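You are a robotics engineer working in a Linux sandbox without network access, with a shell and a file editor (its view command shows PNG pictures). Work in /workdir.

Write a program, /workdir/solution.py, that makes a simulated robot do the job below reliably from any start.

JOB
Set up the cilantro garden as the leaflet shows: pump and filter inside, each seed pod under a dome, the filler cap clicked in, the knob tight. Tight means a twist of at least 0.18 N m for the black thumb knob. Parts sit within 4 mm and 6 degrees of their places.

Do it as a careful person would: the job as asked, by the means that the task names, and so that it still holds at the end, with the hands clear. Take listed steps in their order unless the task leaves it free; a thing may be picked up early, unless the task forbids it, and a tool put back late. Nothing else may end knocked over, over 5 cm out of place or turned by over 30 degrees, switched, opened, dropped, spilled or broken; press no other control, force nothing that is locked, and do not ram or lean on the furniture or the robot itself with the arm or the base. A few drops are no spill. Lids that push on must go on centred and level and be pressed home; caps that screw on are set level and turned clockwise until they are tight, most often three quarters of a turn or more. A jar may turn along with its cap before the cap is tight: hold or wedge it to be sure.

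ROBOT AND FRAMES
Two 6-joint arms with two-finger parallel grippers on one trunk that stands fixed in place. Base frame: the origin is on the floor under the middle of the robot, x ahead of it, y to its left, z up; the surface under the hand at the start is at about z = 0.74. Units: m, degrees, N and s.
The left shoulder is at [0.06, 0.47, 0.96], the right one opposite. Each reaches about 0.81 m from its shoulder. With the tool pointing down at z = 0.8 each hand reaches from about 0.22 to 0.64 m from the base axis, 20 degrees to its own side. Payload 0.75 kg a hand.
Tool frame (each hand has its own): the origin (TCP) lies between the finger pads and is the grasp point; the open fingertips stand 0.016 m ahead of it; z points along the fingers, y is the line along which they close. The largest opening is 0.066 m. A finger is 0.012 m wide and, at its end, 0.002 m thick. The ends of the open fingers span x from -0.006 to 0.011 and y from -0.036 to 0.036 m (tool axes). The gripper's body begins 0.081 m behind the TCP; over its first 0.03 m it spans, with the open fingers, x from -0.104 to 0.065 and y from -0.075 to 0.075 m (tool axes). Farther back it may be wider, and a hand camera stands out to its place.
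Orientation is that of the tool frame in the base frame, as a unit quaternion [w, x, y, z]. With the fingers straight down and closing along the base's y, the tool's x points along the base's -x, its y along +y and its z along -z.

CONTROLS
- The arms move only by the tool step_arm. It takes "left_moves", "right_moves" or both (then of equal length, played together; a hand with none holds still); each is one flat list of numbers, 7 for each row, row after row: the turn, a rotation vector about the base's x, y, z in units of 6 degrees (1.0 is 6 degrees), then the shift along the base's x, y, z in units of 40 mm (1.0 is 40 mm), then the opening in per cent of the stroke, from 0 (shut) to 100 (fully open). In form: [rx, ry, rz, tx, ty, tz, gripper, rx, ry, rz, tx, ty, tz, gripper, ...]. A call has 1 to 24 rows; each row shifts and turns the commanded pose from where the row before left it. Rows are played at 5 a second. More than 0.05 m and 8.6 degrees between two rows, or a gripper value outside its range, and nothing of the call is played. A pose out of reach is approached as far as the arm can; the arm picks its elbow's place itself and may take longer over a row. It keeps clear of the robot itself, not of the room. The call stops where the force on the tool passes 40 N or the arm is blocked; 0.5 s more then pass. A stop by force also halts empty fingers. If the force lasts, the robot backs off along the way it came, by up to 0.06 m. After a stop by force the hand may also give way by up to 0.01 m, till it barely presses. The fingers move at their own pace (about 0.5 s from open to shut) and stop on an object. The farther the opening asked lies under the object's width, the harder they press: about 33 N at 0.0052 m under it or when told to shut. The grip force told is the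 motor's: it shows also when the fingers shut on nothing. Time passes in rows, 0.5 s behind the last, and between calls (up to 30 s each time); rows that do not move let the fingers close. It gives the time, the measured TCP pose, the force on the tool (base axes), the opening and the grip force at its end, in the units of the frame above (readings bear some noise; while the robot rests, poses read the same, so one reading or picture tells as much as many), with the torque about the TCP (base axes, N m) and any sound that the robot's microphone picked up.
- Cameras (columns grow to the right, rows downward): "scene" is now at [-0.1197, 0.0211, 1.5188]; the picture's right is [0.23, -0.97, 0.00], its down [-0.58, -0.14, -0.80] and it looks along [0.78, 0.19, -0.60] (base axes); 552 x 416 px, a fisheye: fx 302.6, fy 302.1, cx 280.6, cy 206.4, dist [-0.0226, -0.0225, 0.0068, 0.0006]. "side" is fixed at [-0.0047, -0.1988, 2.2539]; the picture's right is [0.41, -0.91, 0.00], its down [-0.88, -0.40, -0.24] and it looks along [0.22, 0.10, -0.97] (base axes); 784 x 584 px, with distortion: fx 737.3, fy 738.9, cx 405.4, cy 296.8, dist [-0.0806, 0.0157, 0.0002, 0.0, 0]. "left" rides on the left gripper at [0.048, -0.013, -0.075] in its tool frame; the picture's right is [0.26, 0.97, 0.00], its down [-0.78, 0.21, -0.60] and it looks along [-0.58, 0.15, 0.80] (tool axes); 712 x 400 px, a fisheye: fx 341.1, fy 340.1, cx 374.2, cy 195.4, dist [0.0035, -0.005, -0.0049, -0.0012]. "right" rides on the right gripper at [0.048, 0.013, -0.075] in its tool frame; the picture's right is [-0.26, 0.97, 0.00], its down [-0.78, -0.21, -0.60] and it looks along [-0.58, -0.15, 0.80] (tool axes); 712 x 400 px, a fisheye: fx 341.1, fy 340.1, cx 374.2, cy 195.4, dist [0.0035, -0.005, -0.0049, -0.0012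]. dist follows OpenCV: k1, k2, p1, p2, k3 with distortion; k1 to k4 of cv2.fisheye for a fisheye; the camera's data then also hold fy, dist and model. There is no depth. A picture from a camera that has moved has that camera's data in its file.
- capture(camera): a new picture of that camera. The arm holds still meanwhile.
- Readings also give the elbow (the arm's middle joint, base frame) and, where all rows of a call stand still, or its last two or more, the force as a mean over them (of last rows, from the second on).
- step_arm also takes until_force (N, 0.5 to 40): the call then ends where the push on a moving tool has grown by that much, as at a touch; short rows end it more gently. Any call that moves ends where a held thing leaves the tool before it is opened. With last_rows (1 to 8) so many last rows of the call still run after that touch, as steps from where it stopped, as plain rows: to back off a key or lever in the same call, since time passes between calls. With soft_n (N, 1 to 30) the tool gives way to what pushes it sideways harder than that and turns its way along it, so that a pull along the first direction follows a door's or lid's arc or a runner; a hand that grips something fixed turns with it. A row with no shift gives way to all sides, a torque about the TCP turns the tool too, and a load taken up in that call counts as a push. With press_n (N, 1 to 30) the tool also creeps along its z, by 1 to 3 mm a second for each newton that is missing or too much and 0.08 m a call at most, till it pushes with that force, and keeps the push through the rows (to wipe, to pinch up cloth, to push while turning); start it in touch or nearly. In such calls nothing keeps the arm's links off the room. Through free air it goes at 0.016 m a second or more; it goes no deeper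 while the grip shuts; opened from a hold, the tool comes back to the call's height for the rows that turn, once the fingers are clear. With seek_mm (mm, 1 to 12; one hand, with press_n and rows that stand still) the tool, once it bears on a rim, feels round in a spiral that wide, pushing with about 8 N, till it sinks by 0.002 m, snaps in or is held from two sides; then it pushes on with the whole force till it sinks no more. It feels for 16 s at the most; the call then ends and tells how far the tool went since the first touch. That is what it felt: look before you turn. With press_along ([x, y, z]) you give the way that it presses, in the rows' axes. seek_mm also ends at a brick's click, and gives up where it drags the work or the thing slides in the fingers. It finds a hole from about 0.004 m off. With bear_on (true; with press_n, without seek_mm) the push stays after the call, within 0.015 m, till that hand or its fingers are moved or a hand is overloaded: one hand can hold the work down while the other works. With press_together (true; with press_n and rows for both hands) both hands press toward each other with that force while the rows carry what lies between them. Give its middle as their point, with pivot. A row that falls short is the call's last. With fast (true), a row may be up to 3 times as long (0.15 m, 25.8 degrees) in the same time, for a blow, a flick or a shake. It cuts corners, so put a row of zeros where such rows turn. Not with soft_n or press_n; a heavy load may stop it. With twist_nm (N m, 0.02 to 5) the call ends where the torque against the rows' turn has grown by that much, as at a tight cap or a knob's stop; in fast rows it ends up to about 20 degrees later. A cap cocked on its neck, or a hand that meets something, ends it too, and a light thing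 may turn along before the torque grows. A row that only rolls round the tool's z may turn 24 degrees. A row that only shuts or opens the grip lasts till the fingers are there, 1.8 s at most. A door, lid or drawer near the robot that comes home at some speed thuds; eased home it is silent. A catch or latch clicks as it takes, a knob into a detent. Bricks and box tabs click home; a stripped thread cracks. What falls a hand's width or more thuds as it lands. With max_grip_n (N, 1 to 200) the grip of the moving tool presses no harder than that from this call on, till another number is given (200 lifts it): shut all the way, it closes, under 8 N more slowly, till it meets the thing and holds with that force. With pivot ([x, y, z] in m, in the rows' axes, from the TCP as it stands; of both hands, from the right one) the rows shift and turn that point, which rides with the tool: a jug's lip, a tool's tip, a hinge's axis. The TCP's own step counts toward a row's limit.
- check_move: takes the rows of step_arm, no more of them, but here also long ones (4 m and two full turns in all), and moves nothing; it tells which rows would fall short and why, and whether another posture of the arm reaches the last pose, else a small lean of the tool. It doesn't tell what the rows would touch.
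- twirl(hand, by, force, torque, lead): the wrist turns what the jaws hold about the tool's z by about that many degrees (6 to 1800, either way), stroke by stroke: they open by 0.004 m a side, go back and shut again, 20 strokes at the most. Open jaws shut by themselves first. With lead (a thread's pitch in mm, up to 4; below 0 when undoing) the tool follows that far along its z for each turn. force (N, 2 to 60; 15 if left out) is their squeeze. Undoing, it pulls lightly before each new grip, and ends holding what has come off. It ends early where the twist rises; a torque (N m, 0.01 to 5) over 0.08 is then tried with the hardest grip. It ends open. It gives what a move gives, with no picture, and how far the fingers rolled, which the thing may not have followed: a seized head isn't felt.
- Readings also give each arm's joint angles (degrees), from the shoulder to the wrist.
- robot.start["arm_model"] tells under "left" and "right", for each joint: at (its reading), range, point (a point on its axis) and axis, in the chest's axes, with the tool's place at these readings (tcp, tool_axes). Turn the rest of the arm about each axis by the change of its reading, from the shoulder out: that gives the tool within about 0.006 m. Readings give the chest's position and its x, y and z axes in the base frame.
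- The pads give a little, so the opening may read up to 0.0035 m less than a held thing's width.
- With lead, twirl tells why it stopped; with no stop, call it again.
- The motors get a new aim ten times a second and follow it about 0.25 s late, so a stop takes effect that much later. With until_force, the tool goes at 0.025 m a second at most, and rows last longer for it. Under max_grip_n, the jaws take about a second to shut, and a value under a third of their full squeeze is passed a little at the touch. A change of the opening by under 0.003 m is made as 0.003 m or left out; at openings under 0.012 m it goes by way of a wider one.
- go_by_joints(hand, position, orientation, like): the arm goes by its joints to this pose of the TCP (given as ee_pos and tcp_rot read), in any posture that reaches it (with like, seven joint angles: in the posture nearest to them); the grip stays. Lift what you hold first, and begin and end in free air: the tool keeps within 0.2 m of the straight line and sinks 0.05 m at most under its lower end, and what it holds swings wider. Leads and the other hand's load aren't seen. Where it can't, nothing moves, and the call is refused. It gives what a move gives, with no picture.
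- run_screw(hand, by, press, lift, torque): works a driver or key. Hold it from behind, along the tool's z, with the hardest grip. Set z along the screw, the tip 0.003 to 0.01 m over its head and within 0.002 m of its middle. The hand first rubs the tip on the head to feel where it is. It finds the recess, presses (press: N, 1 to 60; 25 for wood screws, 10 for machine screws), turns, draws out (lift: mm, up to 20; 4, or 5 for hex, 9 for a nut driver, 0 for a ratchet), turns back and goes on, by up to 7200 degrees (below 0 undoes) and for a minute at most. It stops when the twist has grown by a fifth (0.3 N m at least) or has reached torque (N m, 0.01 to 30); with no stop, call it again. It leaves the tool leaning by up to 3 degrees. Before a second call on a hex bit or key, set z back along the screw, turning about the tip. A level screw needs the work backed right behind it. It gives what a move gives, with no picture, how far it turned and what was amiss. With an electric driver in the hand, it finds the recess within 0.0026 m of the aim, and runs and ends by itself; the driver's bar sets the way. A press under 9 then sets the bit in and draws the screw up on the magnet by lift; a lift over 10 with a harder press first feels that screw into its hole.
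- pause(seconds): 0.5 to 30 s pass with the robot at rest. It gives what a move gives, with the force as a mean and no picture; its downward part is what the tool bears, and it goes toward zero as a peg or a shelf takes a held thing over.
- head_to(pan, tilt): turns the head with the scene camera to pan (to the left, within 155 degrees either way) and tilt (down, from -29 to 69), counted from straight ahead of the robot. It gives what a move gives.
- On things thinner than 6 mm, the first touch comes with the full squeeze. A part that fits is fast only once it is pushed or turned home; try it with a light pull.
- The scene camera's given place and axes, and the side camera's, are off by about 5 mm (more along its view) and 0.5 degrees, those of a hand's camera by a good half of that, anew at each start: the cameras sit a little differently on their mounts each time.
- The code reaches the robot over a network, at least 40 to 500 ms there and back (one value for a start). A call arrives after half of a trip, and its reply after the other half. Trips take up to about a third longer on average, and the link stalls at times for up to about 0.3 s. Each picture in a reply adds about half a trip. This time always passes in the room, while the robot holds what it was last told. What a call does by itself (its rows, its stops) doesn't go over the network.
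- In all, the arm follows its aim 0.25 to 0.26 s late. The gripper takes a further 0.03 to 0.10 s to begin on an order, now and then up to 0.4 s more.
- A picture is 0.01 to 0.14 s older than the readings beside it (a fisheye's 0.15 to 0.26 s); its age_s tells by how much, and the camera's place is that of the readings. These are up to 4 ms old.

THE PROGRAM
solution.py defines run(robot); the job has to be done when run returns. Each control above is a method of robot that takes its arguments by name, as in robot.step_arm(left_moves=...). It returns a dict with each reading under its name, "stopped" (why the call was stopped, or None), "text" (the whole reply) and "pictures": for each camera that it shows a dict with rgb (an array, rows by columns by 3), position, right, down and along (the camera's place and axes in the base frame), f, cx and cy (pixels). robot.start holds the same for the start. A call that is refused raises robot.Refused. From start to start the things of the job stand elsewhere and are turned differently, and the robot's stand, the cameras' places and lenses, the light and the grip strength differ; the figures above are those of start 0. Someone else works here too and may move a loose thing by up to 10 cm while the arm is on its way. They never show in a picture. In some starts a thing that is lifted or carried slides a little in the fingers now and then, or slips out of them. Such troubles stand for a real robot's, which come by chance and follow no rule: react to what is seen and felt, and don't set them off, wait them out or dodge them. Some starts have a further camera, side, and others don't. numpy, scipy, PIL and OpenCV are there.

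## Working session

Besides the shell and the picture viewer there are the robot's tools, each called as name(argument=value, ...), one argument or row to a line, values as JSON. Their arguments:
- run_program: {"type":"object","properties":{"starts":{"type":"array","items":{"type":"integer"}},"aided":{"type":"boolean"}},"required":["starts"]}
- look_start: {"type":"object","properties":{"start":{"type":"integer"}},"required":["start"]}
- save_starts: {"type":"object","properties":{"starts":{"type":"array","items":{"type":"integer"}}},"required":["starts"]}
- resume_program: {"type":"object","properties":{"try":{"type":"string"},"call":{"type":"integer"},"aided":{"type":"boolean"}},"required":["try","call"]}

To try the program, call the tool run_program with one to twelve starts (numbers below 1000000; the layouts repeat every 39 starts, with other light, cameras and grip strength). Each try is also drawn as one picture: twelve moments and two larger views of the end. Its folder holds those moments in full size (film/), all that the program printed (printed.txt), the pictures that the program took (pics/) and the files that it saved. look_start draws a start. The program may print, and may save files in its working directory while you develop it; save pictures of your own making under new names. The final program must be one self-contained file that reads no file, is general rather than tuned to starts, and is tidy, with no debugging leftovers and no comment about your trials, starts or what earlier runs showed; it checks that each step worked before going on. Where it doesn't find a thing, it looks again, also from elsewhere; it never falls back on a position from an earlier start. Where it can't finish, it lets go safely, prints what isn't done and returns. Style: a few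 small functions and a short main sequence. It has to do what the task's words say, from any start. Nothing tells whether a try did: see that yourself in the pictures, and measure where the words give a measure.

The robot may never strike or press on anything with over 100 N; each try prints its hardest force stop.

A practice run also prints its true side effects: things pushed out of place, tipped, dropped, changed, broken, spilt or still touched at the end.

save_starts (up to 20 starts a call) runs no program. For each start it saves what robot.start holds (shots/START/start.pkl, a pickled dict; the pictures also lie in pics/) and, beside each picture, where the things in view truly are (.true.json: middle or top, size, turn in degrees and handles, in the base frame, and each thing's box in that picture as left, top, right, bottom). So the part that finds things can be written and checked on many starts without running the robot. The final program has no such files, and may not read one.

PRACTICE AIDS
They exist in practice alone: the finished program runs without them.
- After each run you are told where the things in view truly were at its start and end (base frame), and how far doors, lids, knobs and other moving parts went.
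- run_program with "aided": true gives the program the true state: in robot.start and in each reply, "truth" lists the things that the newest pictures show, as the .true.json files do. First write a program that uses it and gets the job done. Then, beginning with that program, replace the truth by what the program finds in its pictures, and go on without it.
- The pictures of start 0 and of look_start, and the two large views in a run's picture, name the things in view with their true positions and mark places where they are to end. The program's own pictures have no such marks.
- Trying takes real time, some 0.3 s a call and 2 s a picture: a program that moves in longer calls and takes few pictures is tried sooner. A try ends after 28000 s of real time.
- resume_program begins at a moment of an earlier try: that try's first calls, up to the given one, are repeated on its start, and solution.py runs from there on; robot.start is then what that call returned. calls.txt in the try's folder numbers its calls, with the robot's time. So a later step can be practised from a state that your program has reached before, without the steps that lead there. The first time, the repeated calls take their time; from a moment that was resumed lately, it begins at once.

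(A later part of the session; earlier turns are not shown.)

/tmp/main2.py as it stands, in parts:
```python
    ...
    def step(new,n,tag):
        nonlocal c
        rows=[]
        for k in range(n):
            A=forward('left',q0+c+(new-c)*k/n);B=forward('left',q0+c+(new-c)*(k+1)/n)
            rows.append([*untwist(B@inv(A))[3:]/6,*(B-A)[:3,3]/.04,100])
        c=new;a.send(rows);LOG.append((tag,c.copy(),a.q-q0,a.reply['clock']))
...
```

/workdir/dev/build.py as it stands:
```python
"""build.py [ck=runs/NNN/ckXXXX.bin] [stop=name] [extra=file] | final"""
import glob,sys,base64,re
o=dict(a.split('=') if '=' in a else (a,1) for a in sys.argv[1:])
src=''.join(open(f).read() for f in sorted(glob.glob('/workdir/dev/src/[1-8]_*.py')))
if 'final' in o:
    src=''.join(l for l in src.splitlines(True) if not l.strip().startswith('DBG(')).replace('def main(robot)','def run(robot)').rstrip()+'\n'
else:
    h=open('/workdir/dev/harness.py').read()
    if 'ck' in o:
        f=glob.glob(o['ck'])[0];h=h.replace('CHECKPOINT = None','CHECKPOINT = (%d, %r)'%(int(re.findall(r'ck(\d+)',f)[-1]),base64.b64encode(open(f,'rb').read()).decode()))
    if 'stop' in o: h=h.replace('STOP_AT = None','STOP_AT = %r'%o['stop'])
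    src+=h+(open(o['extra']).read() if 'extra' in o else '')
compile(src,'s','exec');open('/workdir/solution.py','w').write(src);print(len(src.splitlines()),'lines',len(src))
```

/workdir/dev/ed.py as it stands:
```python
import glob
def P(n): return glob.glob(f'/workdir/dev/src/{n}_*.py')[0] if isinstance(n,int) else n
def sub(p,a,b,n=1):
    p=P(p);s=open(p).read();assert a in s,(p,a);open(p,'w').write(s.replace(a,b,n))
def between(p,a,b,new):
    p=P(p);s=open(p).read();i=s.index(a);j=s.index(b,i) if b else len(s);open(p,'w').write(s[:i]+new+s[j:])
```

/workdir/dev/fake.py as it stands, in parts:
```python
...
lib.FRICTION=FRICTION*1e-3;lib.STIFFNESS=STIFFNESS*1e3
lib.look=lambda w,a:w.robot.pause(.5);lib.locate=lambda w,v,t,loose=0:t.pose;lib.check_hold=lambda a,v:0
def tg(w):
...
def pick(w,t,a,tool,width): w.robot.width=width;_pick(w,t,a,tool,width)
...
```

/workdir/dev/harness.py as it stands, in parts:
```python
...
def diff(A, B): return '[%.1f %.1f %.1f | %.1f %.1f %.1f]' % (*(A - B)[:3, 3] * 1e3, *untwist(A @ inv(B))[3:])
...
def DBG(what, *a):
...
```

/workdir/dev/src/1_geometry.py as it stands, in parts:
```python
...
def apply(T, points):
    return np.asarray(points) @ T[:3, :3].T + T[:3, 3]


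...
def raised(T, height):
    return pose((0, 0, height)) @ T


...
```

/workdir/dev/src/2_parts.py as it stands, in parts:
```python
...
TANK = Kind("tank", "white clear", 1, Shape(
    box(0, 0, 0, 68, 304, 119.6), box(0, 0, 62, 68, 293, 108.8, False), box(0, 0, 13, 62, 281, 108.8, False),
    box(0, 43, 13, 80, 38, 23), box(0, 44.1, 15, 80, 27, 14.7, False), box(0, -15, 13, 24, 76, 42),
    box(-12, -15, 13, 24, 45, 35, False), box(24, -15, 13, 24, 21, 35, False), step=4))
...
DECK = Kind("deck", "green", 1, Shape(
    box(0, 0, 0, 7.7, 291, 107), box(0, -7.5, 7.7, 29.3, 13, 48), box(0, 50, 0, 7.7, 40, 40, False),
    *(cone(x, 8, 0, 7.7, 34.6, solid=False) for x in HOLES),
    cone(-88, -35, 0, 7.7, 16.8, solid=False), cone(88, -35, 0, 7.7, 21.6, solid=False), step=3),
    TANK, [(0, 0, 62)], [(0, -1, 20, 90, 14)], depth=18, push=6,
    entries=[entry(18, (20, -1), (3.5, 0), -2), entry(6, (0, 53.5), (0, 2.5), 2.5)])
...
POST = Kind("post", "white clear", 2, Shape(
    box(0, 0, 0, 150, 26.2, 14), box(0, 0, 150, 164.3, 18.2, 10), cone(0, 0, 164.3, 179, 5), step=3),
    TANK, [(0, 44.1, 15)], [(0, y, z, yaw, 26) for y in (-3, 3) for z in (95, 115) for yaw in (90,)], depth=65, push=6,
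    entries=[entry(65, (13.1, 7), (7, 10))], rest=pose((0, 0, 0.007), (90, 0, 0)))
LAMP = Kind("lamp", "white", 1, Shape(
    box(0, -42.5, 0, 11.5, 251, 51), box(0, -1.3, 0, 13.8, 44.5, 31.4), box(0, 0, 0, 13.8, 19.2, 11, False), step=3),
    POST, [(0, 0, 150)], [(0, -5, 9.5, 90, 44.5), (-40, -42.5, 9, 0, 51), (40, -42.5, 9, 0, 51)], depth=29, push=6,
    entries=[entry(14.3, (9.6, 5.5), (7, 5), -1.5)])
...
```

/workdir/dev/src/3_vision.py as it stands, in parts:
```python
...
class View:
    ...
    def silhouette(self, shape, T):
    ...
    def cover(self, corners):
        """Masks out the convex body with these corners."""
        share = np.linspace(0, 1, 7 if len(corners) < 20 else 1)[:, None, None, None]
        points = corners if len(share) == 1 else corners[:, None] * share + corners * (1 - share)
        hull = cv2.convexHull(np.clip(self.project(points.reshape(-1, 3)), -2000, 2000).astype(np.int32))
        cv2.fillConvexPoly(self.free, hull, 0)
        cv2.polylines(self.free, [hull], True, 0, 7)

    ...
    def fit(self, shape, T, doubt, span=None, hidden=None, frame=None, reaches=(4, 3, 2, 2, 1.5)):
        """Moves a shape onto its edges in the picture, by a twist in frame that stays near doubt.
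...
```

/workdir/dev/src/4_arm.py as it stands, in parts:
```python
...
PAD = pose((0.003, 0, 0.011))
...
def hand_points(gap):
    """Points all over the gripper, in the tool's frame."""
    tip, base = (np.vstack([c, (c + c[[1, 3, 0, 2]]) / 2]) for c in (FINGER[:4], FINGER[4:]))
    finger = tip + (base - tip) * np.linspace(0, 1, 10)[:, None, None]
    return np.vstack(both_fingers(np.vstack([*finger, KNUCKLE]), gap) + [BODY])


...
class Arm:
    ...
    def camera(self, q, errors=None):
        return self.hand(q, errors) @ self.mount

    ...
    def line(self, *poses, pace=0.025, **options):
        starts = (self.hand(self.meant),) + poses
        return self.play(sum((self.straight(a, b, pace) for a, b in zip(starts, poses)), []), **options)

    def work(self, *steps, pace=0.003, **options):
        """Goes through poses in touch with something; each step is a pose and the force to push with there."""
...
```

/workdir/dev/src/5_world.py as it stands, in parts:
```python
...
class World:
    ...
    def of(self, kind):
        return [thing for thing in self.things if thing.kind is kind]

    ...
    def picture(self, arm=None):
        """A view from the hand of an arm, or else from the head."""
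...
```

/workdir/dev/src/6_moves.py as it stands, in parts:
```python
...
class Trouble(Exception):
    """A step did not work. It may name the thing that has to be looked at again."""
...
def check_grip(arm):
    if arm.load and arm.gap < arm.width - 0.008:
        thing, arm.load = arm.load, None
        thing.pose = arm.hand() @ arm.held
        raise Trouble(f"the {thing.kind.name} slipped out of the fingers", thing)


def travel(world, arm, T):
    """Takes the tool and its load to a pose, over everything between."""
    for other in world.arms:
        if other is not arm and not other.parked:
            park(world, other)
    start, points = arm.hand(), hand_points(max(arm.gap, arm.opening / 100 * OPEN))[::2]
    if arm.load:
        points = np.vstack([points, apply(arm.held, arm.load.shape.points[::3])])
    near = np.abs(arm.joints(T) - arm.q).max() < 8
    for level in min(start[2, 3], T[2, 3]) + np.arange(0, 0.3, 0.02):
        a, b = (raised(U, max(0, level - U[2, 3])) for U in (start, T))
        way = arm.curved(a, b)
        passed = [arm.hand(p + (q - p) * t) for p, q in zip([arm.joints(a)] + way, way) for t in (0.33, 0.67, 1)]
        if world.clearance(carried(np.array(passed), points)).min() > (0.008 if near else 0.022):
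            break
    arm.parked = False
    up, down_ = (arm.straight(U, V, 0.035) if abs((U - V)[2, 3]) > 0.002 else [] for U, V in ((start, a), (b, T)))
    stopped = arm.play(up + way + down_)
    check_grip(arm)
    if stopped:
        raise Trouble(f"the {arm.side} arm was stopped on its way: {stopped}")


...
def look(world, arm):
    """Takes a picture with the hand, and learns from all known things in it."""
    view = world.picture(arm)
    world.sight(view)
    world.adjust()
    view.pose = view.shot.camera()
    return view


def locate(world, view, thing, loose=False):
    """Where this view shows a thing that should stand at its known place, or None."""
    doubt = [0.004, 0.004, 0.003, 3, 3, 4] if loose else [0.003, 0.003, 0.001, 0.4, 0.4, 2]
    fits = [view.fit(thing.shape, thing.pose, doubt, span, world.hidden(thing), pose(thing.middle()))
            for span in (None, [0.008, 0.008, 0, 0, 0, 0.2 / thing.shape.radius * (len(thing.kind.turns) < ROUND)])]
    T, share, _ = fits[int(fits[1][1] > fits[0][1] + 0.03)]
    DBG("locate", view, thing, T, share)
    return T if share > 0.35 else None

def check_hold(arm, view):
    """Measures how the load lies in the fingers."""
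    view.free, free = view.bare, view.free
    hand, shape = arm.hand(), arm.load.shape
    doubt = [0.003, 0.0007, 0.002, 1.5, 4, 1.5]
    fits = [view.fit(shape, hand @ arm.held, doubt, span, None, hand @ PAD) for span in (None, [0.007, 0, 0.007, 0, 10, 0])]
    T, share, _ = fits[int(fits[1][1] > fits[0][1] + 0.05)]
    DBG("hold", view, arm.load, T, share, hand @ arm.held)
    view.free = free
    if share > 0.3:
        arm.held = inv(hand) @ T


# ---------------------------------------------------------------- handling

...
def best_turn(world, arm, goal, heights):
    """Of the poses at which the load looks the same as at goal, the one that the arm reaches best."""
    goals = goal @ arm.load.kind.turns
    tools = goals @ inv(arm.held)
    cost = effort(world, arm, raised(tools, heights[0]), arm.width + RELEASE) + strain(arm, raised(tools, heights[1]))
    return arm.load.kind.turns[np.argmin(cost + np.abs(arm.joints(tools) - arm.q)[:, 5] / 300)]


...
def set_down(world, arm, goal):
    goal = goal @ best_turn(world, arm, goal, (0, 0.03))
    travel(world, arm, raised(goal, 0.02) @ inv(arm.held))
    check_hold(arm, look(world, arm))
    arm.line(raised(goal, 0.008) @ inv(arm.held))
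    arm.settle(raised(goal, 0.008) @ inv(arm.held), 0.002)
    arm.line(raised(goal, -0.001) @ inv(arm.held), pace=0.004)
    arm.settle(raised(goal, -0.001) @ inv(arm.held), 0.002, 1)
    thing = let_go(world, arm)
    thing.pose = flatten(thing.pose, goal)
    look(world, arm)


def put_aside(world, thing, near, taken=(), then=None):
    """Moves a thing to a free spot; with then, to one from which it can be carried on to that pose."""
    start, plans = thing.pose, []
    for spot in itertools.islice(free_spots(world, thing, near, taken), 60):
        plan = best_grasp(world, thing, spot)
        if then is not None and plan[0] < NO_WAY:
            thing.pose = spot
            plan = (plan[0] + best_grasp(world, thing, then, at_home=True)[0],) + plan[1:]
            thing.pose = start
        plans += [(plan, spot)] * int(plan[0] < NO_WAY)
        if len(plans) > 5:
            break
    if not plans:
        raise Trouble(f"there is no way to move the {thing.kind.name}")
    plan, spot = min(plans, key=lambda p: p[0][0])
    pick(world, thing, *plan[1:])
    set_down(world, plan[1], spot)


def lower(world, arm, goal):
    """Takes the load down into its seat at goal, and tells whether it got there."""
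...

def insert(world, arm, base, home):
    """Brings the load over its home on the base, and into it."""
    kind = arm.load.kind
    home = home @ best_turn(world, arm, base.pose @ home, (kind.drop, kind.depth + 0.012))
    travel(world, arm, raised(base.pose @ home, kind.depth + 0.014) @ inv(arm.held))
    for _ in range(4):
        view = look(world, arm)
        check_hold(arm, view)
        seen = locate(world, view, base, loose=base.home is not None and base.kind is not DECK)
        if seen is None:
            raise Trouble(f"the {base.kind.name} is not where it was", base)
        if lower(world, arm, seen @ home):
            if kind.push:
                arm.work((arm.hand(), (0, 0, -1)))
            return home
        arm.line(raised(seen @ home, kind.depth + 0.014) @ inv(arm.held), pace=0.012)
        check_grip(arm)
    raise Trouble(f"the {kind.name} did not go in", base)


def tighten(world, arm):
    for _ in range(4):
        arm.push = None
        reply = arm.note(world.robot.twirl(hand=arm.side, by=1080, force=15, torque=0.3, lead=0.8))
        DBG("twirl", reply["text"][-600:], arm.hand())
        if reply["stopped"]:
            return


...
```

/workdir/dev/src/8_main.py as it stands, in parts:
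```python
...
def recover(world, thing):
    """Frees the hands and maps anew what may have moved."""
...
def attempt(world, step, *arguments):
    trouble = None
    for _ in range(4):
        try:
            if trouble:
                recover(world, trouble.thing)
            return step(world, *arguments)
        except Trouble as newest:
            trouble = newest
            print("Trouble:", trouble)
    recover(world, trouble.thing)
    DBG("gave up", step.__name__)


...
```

View /workdir/start0/pics/000_scene.png

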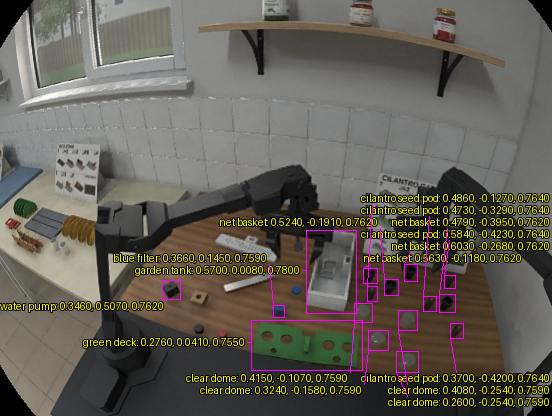

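```bash
cd /workdir/runs; ls 016_start9 | head -80 | tr '\n' ' '; echo; cat 016_start9/log.txt | cut -c1-200 | head -120
```

```text
calls.txt ck0048.bin ck0130.bin ck0155.bin ck0257.bin film film.png log.txt pics printed.txt shots.pkl solution.py spy.txt v0004.jpg v0007.jpg v0010.jpg v0013.jpg v0016.jpg v0019.jpg v0022.jpg v0025.jpg v0029.jpg v0032.jpg v0035.jpg v0038.jpg v0041.jpg v0044.jpg v0047.jpg v0052.jpg v0061.jpg v0068.jpg v0072.jpg v0081.jpg v0088.jpg v0091.jpg v0101.jpg v0104.jpg v0112.jpg v0120.jpg v0130.jpg v0133.jpg v0145.jpg v0155.jpg v0158.jpg v0166.jpg v0168.jpg v0172.jpg v0179.jpg v0182.jpg v0190.jpg v0192.jpg v0196.jpg v0203.jpg v0206.jpg v0215.jpg v0217.jpg v0221.jpg v0229.jpg v0232.jpg v0242.jpg v0244.jpg v0248.jpg v0257.jpg v0262.jpg v0273.jpg v0280.jpg v0286.jpg v0295.jpg v0303.jpg v0306.jpg v0314.jpg v0318.jpg v0321.jpg v0324.jpg 
   new keys {'taken': ''}
   new keys {'left_mean force': '[0.41, 0.11, 1.32]', 'right_mean force': '[1.34, 0.62, 1.1]'}
  48    62 step    ===== surveyed cpu 69
     deck<252 28 740 y-95 l0> tank<431 31 740 y-90 l0> lamp<481 373 740 y-95 l0> post<372 431 747 y-0 l90> gauge<331 215 740 y0 l0> cap<250 251 740 y0 l0> filter<232 488 740 y164 l0> pump<638 194 740 
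     [-0.5  0.3 -0.1  1.9 -1.   0.5 -0.1  0.4  0.  -0.2 -0.   0.  -0.2  0.4  1.7]
     [ 0.1  0.1 -0.1 -0.7 -1.  -1.1 -0.3  0.3 -0.   0.1 -0.  -0.  -1.  -0.1  1.1]
  48    62 step    ===== pump cpu 69
  48    62 plan    deck <252 28 740 y-95 l0> cost 0.0 ('left', '<248 28 771 y-5 l180>', 0.014)
  52   129 locate  deck share 0.87 [-0.6 -0.4 1.6 | -0.3 0.0 -0.1]
  57   141 grip    deck left gap 13.5 grip 33.1 [-0.7 0.1 -0.9 | 0.1 -0.0 -0.1]
  61   149 hold    deck share 0.88 [-0.3 -0.2 -0.2 | -0.4 -0.2 -0.0]
  68   164 pulls   ((-0-0.0571j), 0) <431 31 740 y-90 l0> <326 31 740 y-90 l0> <326 31 740 y-90 l0> ['gauge'] left
  72   190 locate  gauge share 0.86 [0.1 0.4 -0.4 | 0.0 -0.1 0.0]
  77   202 grip    gauge left gap 22.5 grip 32.4 [1.4 -0.5 -0.3 | 0.1 0.1 -0.1]
  81   208 hold    gauge share 0.78 [-0.0 0.6 -0.0 | 0.4 0.2 0.0]
  88   220 pulls   ((-0-0.0571j), 0) <431 31 740 y-90 l0> <326 31 740 y-90 l0> <326 31 740 y-90 l0> [] left
  91   232 locate  tank share 0.85 [-0.4 0.4 -0.1 | -0.1 0.3 -0.2]
  95   240 pull    [16.7 6.4 1.6 | -0.0 -0.7 0.9] gap 5.7 F [ 8.5 -4.5 -1.5] 
 101   251 locate  tank share 0.65 [4.7 4.9 0.3 | 0.0 -0.0 1.5]
 101   251 plan    pump <638 194 740 y129 l0> cost 5.2 ('left', '<634 199 776 y-51 l160>', 0.034)
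 104   261 locate  pump share 0.91 [-2.0 1.4 -0.6 | -0.0 -0.0 -0.1]
 108   267 grip    pump left gap 33.0 grip 32.6 [-0.4 -0.1 0.3 | 0.2 0.3 0.2]
 112   274 hold    pump share 0.78 [-0.2 -0.1 -0.2 | 0.0 0.3 0.1]
 112   274 locate  tank share 0.81 [-0.0 0.0 0.3 | -0.1 0.0 0.0]
 115   278 over    pump to home (2.1 1.7 18.1 | 7.0 -5.6 0.2) to aim (0.1 -0.3 -0.1 | 0.1 -0.1 0.2) gap 33.0 F [-0.7  2.1 -0.8] 
 116   282 in      pump to home (1.1 0.1 3.9 | 0.0 -0.0 -0.1) to aim (1.1 0.1 -1.1 | 0.0 -0.0 -0.1) gap 33.0 F [ 3.  -3.7 -2.7] 
 117   285 in      pump to home (-0.3 0.4 3.0 | 0.1 0.2 -0.2) to aim (-0.3 0.4 3.0 | 0.1 0.2 -0.2) gap 33.0 F [-0.78  2.96 13.74] 
 120   288 hold    pump share 0.74 [-0.1 -0.4 -3.2 | -0.2 0.4 0.0]
 120   288 locate  tank share 0.83 [-0.0 0.1 0.1 | -0.1 0.0 0.0]
 122   291 over    pump to home (2.6 1.2 18.5 | 6.9 -5.6 0.1) to aim (0.6 -0.7 0.4 | -0.1 -0.1 0.1) gap 33.0 F [-1.2  3.4 -0.5] 
 123   295 in      pump to home (-0.2 0.4 2.5 | 0.3 -0.0 -0.1) to aim (-0.2 0.4 -2.5 | 0.3 -0.0 -0.1) gap 33.0 F [ 2.3 -3.  -2.3] 
 124   297 in      pump to home (-0.8 0.8 0.1 | 0.2 0.1 -0.0) to aim (-0.8 0.8 0.1 | 0.2 0.1 -0.0) gap 33.0 F [0.06 1.76 9.36] 
 130   306 locate  pump share 0.82 [-0.9 -1.1 0.1 | -1.2 0.9 0.0]
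 130   306 locate  tank share 0.75 [-0.1 0.2 0.2 | -0.1 0.1 -0.1]
 130   306 step    ===== filter cpu 94
 130   306 plan    filter <232 488 740 y164 l0> cost 1.8 ('left', '<236 487 781 y164 l170>', 0.034)
 133   313 locate  filter share 0.77 [0.3 0.1 0.3 | -0.1 -0.0 -0.2]
 140   324 grip    filter left gap 33.3 grip 12.0 [3.9 -0.5 2.3 | -0.1 -0.7 0.2]
 145   335 hold    filter share 0.86 [0.1 1.1 0.3 | 1.8 -0.2 0.3]
 145   335 locate  tank share 0.63 [-0.2 0.2 -0.0 | -0.1 -0.0 -0.0]
 147   338 over    filter to home (-2.5 -1.5 16.2 | -6.1 9.4 0.1) to aim (-0.4 0.6 -1.1 | -0.1 0.4 0.1) gap 33.3 F [-1.6  4.2  1.3] 
 148   341 in      filter to home (0.1 -0.0 3.1 | -0.3 -0.3 0.0) to aim (0.1 -0.0 -1.9 | -0.3 -0.3 0.0) gap 33.3 F [ 2.  -3.8 -0.8] 
 149   343 in      filter to home (-0.2 -0.5 -0.5 | -0.4 0.1 -0.2) to aim (-0.2 -0.5 -0.5 | -0.4 0.1 -0.2) gap 33.3 F [-0.48  2.09 10.44] 
 155   352 locate  filter share 0.73 [-0.2 0.5 0.3 | 0.7 -0.0 -0.7]
 155   352 locate  tank share 0.77 [-0.2 0.5 -0.3 | -0.1 -0.0 -0.1]
 155   352 step    ===== deck cpu 96
 155   352 plan    deck <114 -1 833 y-90 l0> cost 0.0 ('left', '<116 -1 864 y180 l180>', 0.014)
 158   358 locate  deck share 0.77 [0.7 0.2 1.9 | -0.1 0.1 -0.1]
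 162   364 grip    deck left gap 13.5 grip 33.1 [-0.8 0.6 -2.2 | -0.1 -0.1 -0.4]
 166   371 hold    deck share 0.81 [-0.0 0.1 -0.3 | -0.2 -0.0 -0.1]
 166   371 locate  tank share 0.00 [0.0 0.0 0.0 | 0.0 0.0 0.0]
Trouble: the tank is not where it was
 168   376 locate  tank share 0.61 [1.0 -0.4 0.3 | 0.0 -0.0 0.0]
 172   386 hold    deck share 0.86 [-0.1 0.1 -2.7 | -0.1 0.1 -0.1]
 179   396 map     22 things
 179   396 plan    deck <116 -1 833 y90 l0> cost 0.0 ('left', '<114 -1 864 y-0 l180>', 0.014)
 182   402 locate  deck share 0.72 [-0.1 -0.1 1.7 | -0.3 -0.0 -0.0]
 185   407 grip    deck left gap 13.5 grip 33.1 [0.7 0.5 0.9 | 0.2 0.0 0.1]
 190   418 hold    deck share 0.84 [-0.0 0.2 -0.1 | 0.1 -0.1 -0.0]
 190   418 locate  tank share 0.00 [0.0 0.0 0.0 | 0.0 0.0 -0.0]
Trouble: the tank is not where it was
 192   424 locate  tank share 0.62 [-0.2 -0.0 0.3 | 0.0 -0.0 0.1]
 196   434 hold    deck share 0.86 [0.0 0.1 -4.3 | -0.1 -0.1 0.1]
 203   442 map     22 things
 203   442 plan    deck <115 -1 833 y90 l0> cost 0.0 ('left', '<113 -1 864 y-0 l180>', 0.014)
 206   446 locate  deck share 0.71 [0.2 -0.2 1.8 | -0.4 -0.0 -0.0]
 210   454 grip    deck left gap 13.5 grip 33.3 [0.1 0.1 -1.4 | -0.1 -0.1 0.3]
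 215   464 hold    deck share 0.83 [0.4 0.1 -0.5 | 0.0 -0.2 0.1]
 215   464 locate  tank share 0.00 [0.0 0.0 0.0 | 0.0 0.0 -0.0]
Trouble: the tank is not where it was
 217   469 locate  tank share 0.61 [-0.1 -0.1 0.3 | 0.0 -0.0 -0.0]
 221   481 hold    deck share 0.87 [-0.2 0.1 -3.1 | -0.2 0.1 0.1]
 229   491 map     22 things
 229   491 plan    deck <114 -2 833 y90 l0> cost 0.0 ('left', '<112 -2 864 y-0 l180>', 0.014)
 232   497 locate  deck share 0.72 [-0.1 -0.1 1.3 | -0.3 0.1 0.0]
 237   504 grip    deck left gap 13.5 grip 33.0 [-0.4 -1.4 -1.1 | -0.1 0.1 0.2]
 242   515 hold    deck share 0.77 [-0.1 0.0 0.0 | -0.1 -0.1 0.0]
 242   515 locate  tank share 0.00 [0.0 0.0 0.0 | 0.0 0.0 -0.0]
Trouble: the tank is not where it was
 244   520 locate  tank share 0.62 [-0.1 -0.0 0.3 | 0.0 -0.0 0.1]
 248   530 hold    deck share 0.86 [-0.0 0.1 0.1 | -0.0 0.0 0.1]
 257   541 map     22 things
 257   541 gave up put_in
 257   541 step    ===== basket cpu 116
 257   541 plan    basket <494 -345 740 y1 l0> cost 0.9 ('right', '<496 -341 789 y-104 l170>', 0.041)
 262   556 locate  basket share 0.82 [-0.6 0.1 0.0 | 0.1 -0.0 0.0]
 268   565 grip    basket right gap 40.0 grip 19.4 [0.2 0.3 0.1 | -0.2 -0.4 0.2]
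 273   575 hold    basket share 0.73 [-0.2 -0.4 -0.1 | -0.5 0.7 -0.0]
 273   575 locate  deck share 0.85 [-0.1 -0.2 0.1 | 0.0 -0.1 0.0]
 277   582 in      basket to home (-0.3 -2.9 23.5 | -1.5 -0.6 -0.2) to aim (-0.3 -2.9 17.5 | -1.5 -0.6 -0.2) gap 39.0 F [ 0.4 -1.5 13.2] 
 280   585 hold    basket share 0.80 [-1.8 -1.8 2.3 | -2.6 2.4 0.0]
 280   585 locate  deck share 0.85 [-0.1 0.0 0.1 | 0.0 -0.1 0.1]
 283   590 in      basket to home (-1.8 -5.1 24.9 | -1.8 0.2 0.2) to aim (-1.8 -5.1 18.9 | -1.8 0.2 0.2) gap 39.0 F [ 0.6 -4.2 14.9] 
 286   593 hold    basket share 0.82 [-2.3 -2.2 1.1 | -3.1 3.2 0.0]
 286   593 locate  deck share 0.82 [-0.2 -0.8 -0.0 | 0.0 -0.0 0.1]
 292   602 in      basket to home (0.7 -7.5 25.6 | -1.6 -0.7 0.2) to aim (0.7 -7.5 19.6 | -1.6 -0.7 0.2) gap 39.0 F [ 0.4 -1.  15.4] 
 295   605 hold    basket share 0.74 [-1.9 -1.9 1.4 | -2.6 2.9 0.0]
 295   605 locate  deck share 0.89 [-0.3 -1.9 0.1 | 0.1 -0.0 0.4]
 299   611 in      basket to home (-2.8 -8.7 26.3 | -2.1 -0.9 -0.4) to aim (-2.8 -8.7 20.3 | -2.1 -0.9 -0.4) gap 39.0 F [ 1.1 -0.5 12.4] 
Trouble: the basket did not go in
 303   622 locate  tank share 0.61 [-0.1 0.7 0.2 | 0.0 -0.0 -0.4]
 306   630 hold    basket share 0.43 [0.3 -0.8 0.5 | -0.9 -0.4 0.0]
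   new keys {'right hand out of reach, approached as far as the arm can': 'row 20 (row 20: joint 5 at its end (1 is at the shoulder); short by 0.028 m and 7.0 degrees)'}
 324   662 map     21 things
Traceback (most recent call last):
  File "solution.py", line 1532, in run
    else: main(SPY)
          ~~~~^^^^^
  File "solution.py", line 1444, in main
    finish(world)
    ~~~~~~^^^^^^^
  File "solution.py", line 1429, in finish
    attempt(world, put_in, kind, home)
    ~~~~~~~^^^^^^^^^^^^^^^^^^^^^^^^^^^
  File "solution.py", line 1416, in attempt
    return step(world, *arguments)
  File "solution.py", line 1437, in put_in
    install(world, kind, home)
    ~~~~~~~^^^^^^^^^^^^^^^^^^^
  File "solution.py", line 1178, in install
```

```bash
. ~/.env; cd /workdir/dev; python sh.py 016_start9 155 158 166 168 172 273 s=1.2 k=2; echo ok
```

```text
ok
```

View /workdir/tmp/m.png

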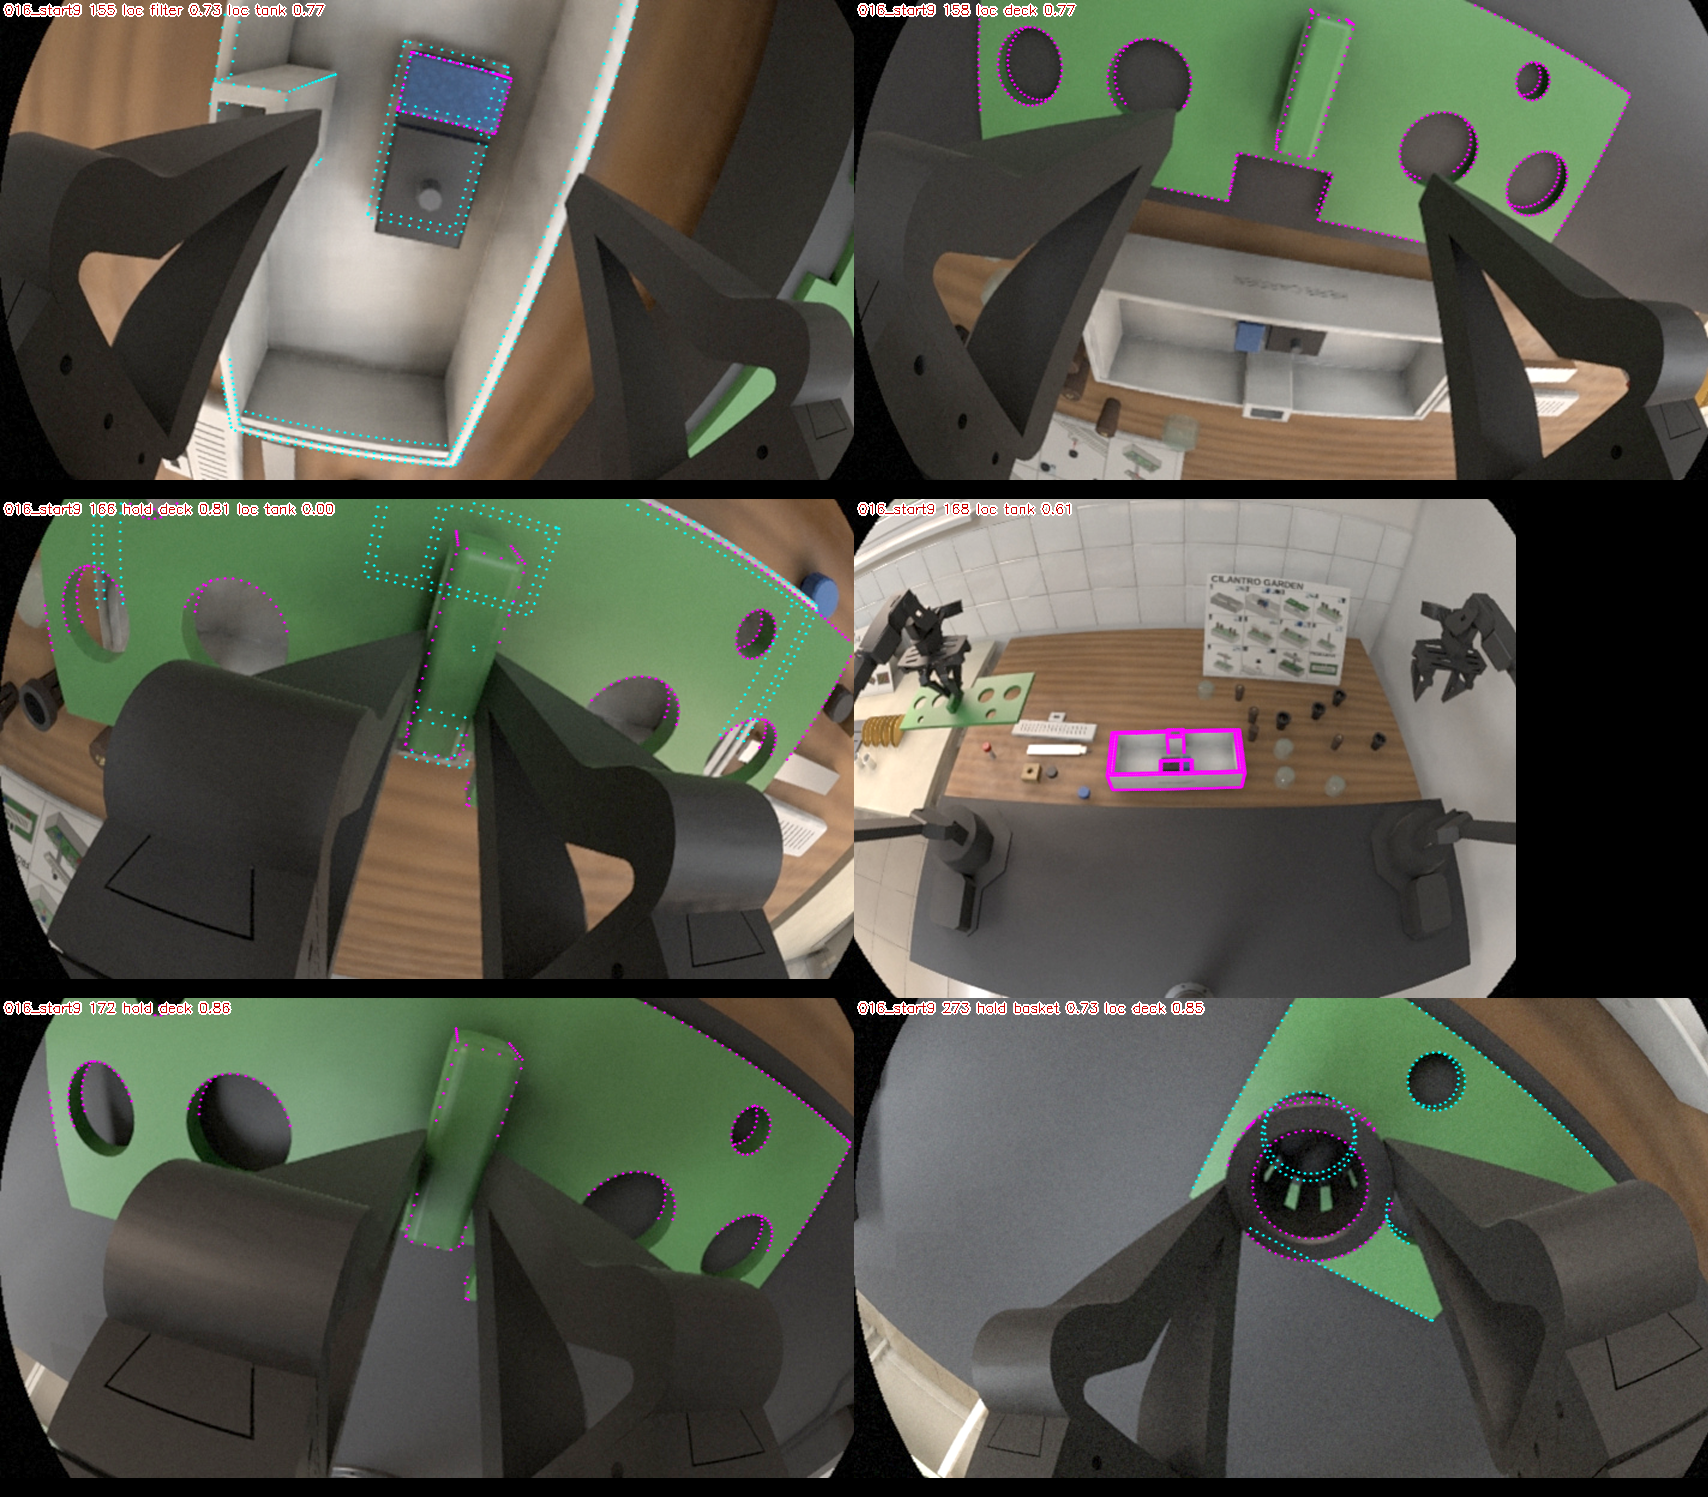

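```bash
. ~/.env; cd /workdir/dev; cat > e.py <<'EOF'
from ed import *
sub(5,'''        view.pose = view.shot.camera()
        DBG("view", view)
        return view
''','''        view.pose = view.shot.camera()
        for other in () if arm else self.arms:
            view.cover(apply(other.hand(), hand_points(other.gap)))
        view.bare = view.free
        for holder in [arm] if arm else self.arms:
            if holder.load:
                load = view.silhouette(holder.load.shape, holder.hand() @ holder.held)
                view.free = view.free * (1 - cv2.dilate(load, np.ones((9, 9) if arm else (3, 3))))
        DBG("view", view)
        return view
''')
sub(5,'''            if arm.load:
                view.bare = view.free
                view.free = view.free * (1 - cv2.dilate(view.silhouette(arm.load.shape, arm.held), np.ones((9, 9))))
''','')
between(6,'def check_hold','# ---------------------------------------------------------------- handling','''def check_hold(world, arm, view):
    """Measures how the load lies in the fingers. It may have slid down in them."""
    view.free, free = view.bare, view.free
    hand, shape, hidden = arm.hand(), arm.load.shape, world.hidden()
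    fits = [(view.fit(shape, raised(hand @ arm.held, -slid), [0.0015, 0.0007, 0.002, 1, 2, 1], None, hidden, hand @ PAD), odds)
            for slid, odds in ((0, 0), (0.004, 0.02), (0.008, 0.04))]
    fits.append((view.fit(shape, hand @ arm.held, [0.003, 0.0007, 0.003, 2, 5, 2], [0.007, 0, 0.007, 0, 10, 0], hidden,
                          hand @ PAD), 0.1))
    (T, share, _), _ = max(fits, key=lambda fit: fit[0][1] - fit[1])
    DBG("hold", view, arm.load, T, share, hand @ arm.held)
    view.free = free
    if share > 0.3:
        arm.held = inv(hand) @ T


''')
sub(6,'check_hold(arm, look(world, arm))','check_hold(world, arm, look(world, arm))')
between(6,'def insert(','def tighten','''def over(base, home, kind):
    return raised(base.pose @ home, kind.depth + 0.014)


def sight_base(world, view, base):
    seen = locate(world, view, base, loose=base.kind in (POST, LAMP))
    if seen is None:
        raise Trouble(f"the {base.kind.name} is not where it was", base)
    return seen


def rehearse(world, arm, T, base):
    """Sights a base with the empty hand from where its load will hide it. Gives the shot and the base's pose in it."""
    arm.opening = 100
    travel(world, arm, T)
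    view = look(world, arm)
    return view.shot, inv(view.pose) @ sight_base(world, view, base)


def recall(world, view, base, shot, seen):
    """The pose of a base that the load hides, if the head shows that the tank has stayed in its place."""
    tank = world.of(TANK)[0]
    if norm((sight_base(world, world.picture(), tank) - tank.pose)[:2, 3]) > 0.004:
        raise Trouble("the tank has moved", tank)
    T, share, _ = view.fit(base.shape, shot.camera() @ seen, [0.001, 0.001, 0.0005, 0.2, 0.2, 0.5], None, world.hidden(base))
    DBG("locate", view, base, T, share)
    DBG("recall", diff(T, shot.camera() @ seen))
    return T if share > 0.5 else shot.camera() @ seen


def insert(world, arm, base, home, rehearsal):
    """Brings the load over its home on the base, and into it."""
    kind = arm.load.kind
    home = home @ best_turn(world, arm, base.pose @ home, (kind.drop, kind.depth + 0.012))
    travel(world, arm, over(base, home, kind) @ inv(arm.held))
    for _ in range(4):
        view = look(world, arm)
        check_hold(world, arm, view)
        seen = recall(world, view, base, *rehearsal) if rehearsal else sight_base(world, view, base)
        if lower(world, arm, seen @ home):
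            if kind.push:
                arm.work((arm.hand(), (0, 0, -1)))
            return home
        arm.line(raised(seen @ home, kind.depth + 0.014) @ inv(arm.held), pace=0.012)
        check_grip(arm)
    raise Trouble(f"the {kind.name} did not go in", base)


''')
sub(6,'''    pick(world, thing, *plan[1:])
    seat = insert(world, arm, base, home)
''','''    rehearsal = rehearse(world, arm, over(base, home, kind) @ plan[2], base) if kind in (DECK, LAMP) else None
    pick(world, thing, *plan[1:])
    seat = insert(world, arm, base, home, rehearsal)
''')
sub(8,'''    recover(world, trouble.thing)
    DBG("gave up", step.__name__)
''','''    raise trouble
''')
EOF
python e.py; sed -i 's/lib.check_hold=lambda a,v:0/lib.check_hold=lambda w,a,v:0;lib.rehearse=lambda *a:None/' fake.py; python fake.py 47 && python build.py ck=../runs/016_start9/ck0155.bin stop=pod
```

```text
deckl0.1@0 pumpl0.1@50 filterl1.0@77 deckl0.0@107 basketr0.4@137 basketr3.8@167 basketr0.7@193 basketl5.9@226 podr1.0@266 podr4.4@291 podr1.0@321 podl4.7@347 domer0.1@379 domer2.9@407 domer0.3@431 domer3.7@454 gaugel0.1@480 capl1.9@510 postl6.2@543 lampl5.2@583 knobl2.1@615 
 47 calls 366 sim 652 cpu 18
1575 lines 324994
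```

resume_program(
  try="016_start9",
  call=155,
  aided=true,
)

```text
start 9: the program ran to its end; ended at 706 s after 237 calls; force stops 0; side effects: herb deck is still touched; picture: runs/017_start9/film.png
truly, at the start (base frame, m): garden tank middle [0.427, 0.03, 0.78], turned -90.0 degrees; water pump middle [0.633, 0.193, 0.762], turned -51.0 degrees; blue filter middle [0.228, 0.486, 0.759], turned 164.0 degrees; green deck middle [0.249, 0.027, 0.755], turned -95.0 degrees; net basket middle [0.453, -0.238, 0.762], turned -133.0 degrees; cilantro seed pod middle [0.388, -0.378, 0.764], turned -36.0 degrees; clear dome middle [0.569, -0.04, 0.759], turned -158.0 degrees; net basket middle [0.544, -0.423, 0.762], turned -66.0 degrees; cilantro seed pod middle [0.472, -0.161, 0.764], turned -2.0 degrees; clear dome middle [0.265, -0.349, 0.759], turned 147.0 degrees; net basket middle [0.49, -0.345, 0.762], turned -137.0 degrees; cilantro seed pod middle [0.55, -0.131, 0.764], turned 22.0 degrees; clear dome middle [0.373, -0.231, 0.759], turned -66.0 degrees; net basket middle [0.39, -0.505, 0.762], turned 77.0 degrees; cilantro seed pod middle [0.412, -0.154, 0.764], turned -168.0 degrees; clear dome middle [0.291, -0.223, 0.759], turned -69.0 degrees
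truly, at the end (base frame, m): garden tank middle [0.327, 0.035, 0.78], turned -88.0 degrees; water pump middle [0.311, 0.047, 0.774], turned -88.0 degrees; blue filter middle [0.312, 0.01, 0.771], turned -88.0 degrees; green deck middle [0.325, 0.036, 0.847], turned -88.0 degrees; net basket middle [0.453, -0.238, 0.762], turned -133.0 degrees; cilantro seed pod middle [0.388, -0.378, 0.764], turned -36.0 degrees; clear dome middle [0.569, -0.04, 0.759], turned -158.0 degrees; net basket middle [0.544, -0.423, 0.762], turned -66.0 degrees; cilantro seed pod middle [0.472, -0.161, 0.764], turned -2.0 degrees; clear dome middle [0.265, -0.349, 0.759], turned 147.0 degrees; net basket middle [0.49, -0.345, 0.762], turned -137.0 degrees; cilantro seed pod middle [0.55, -0.131, 0.764], turned 22.0 degrees; clear dome middle [0.373, -0.231, 0.759], turned -66.0 degrees; net basket middle [0.39, -0.505, 0.762], turned 77.0 degrees; cilantro seed pod middle [0.412, -0.154, 0.764], turned -168.0 degrees; clear dome middle [0.291, -0.223, 0.759], turned -69.0 degrees
```

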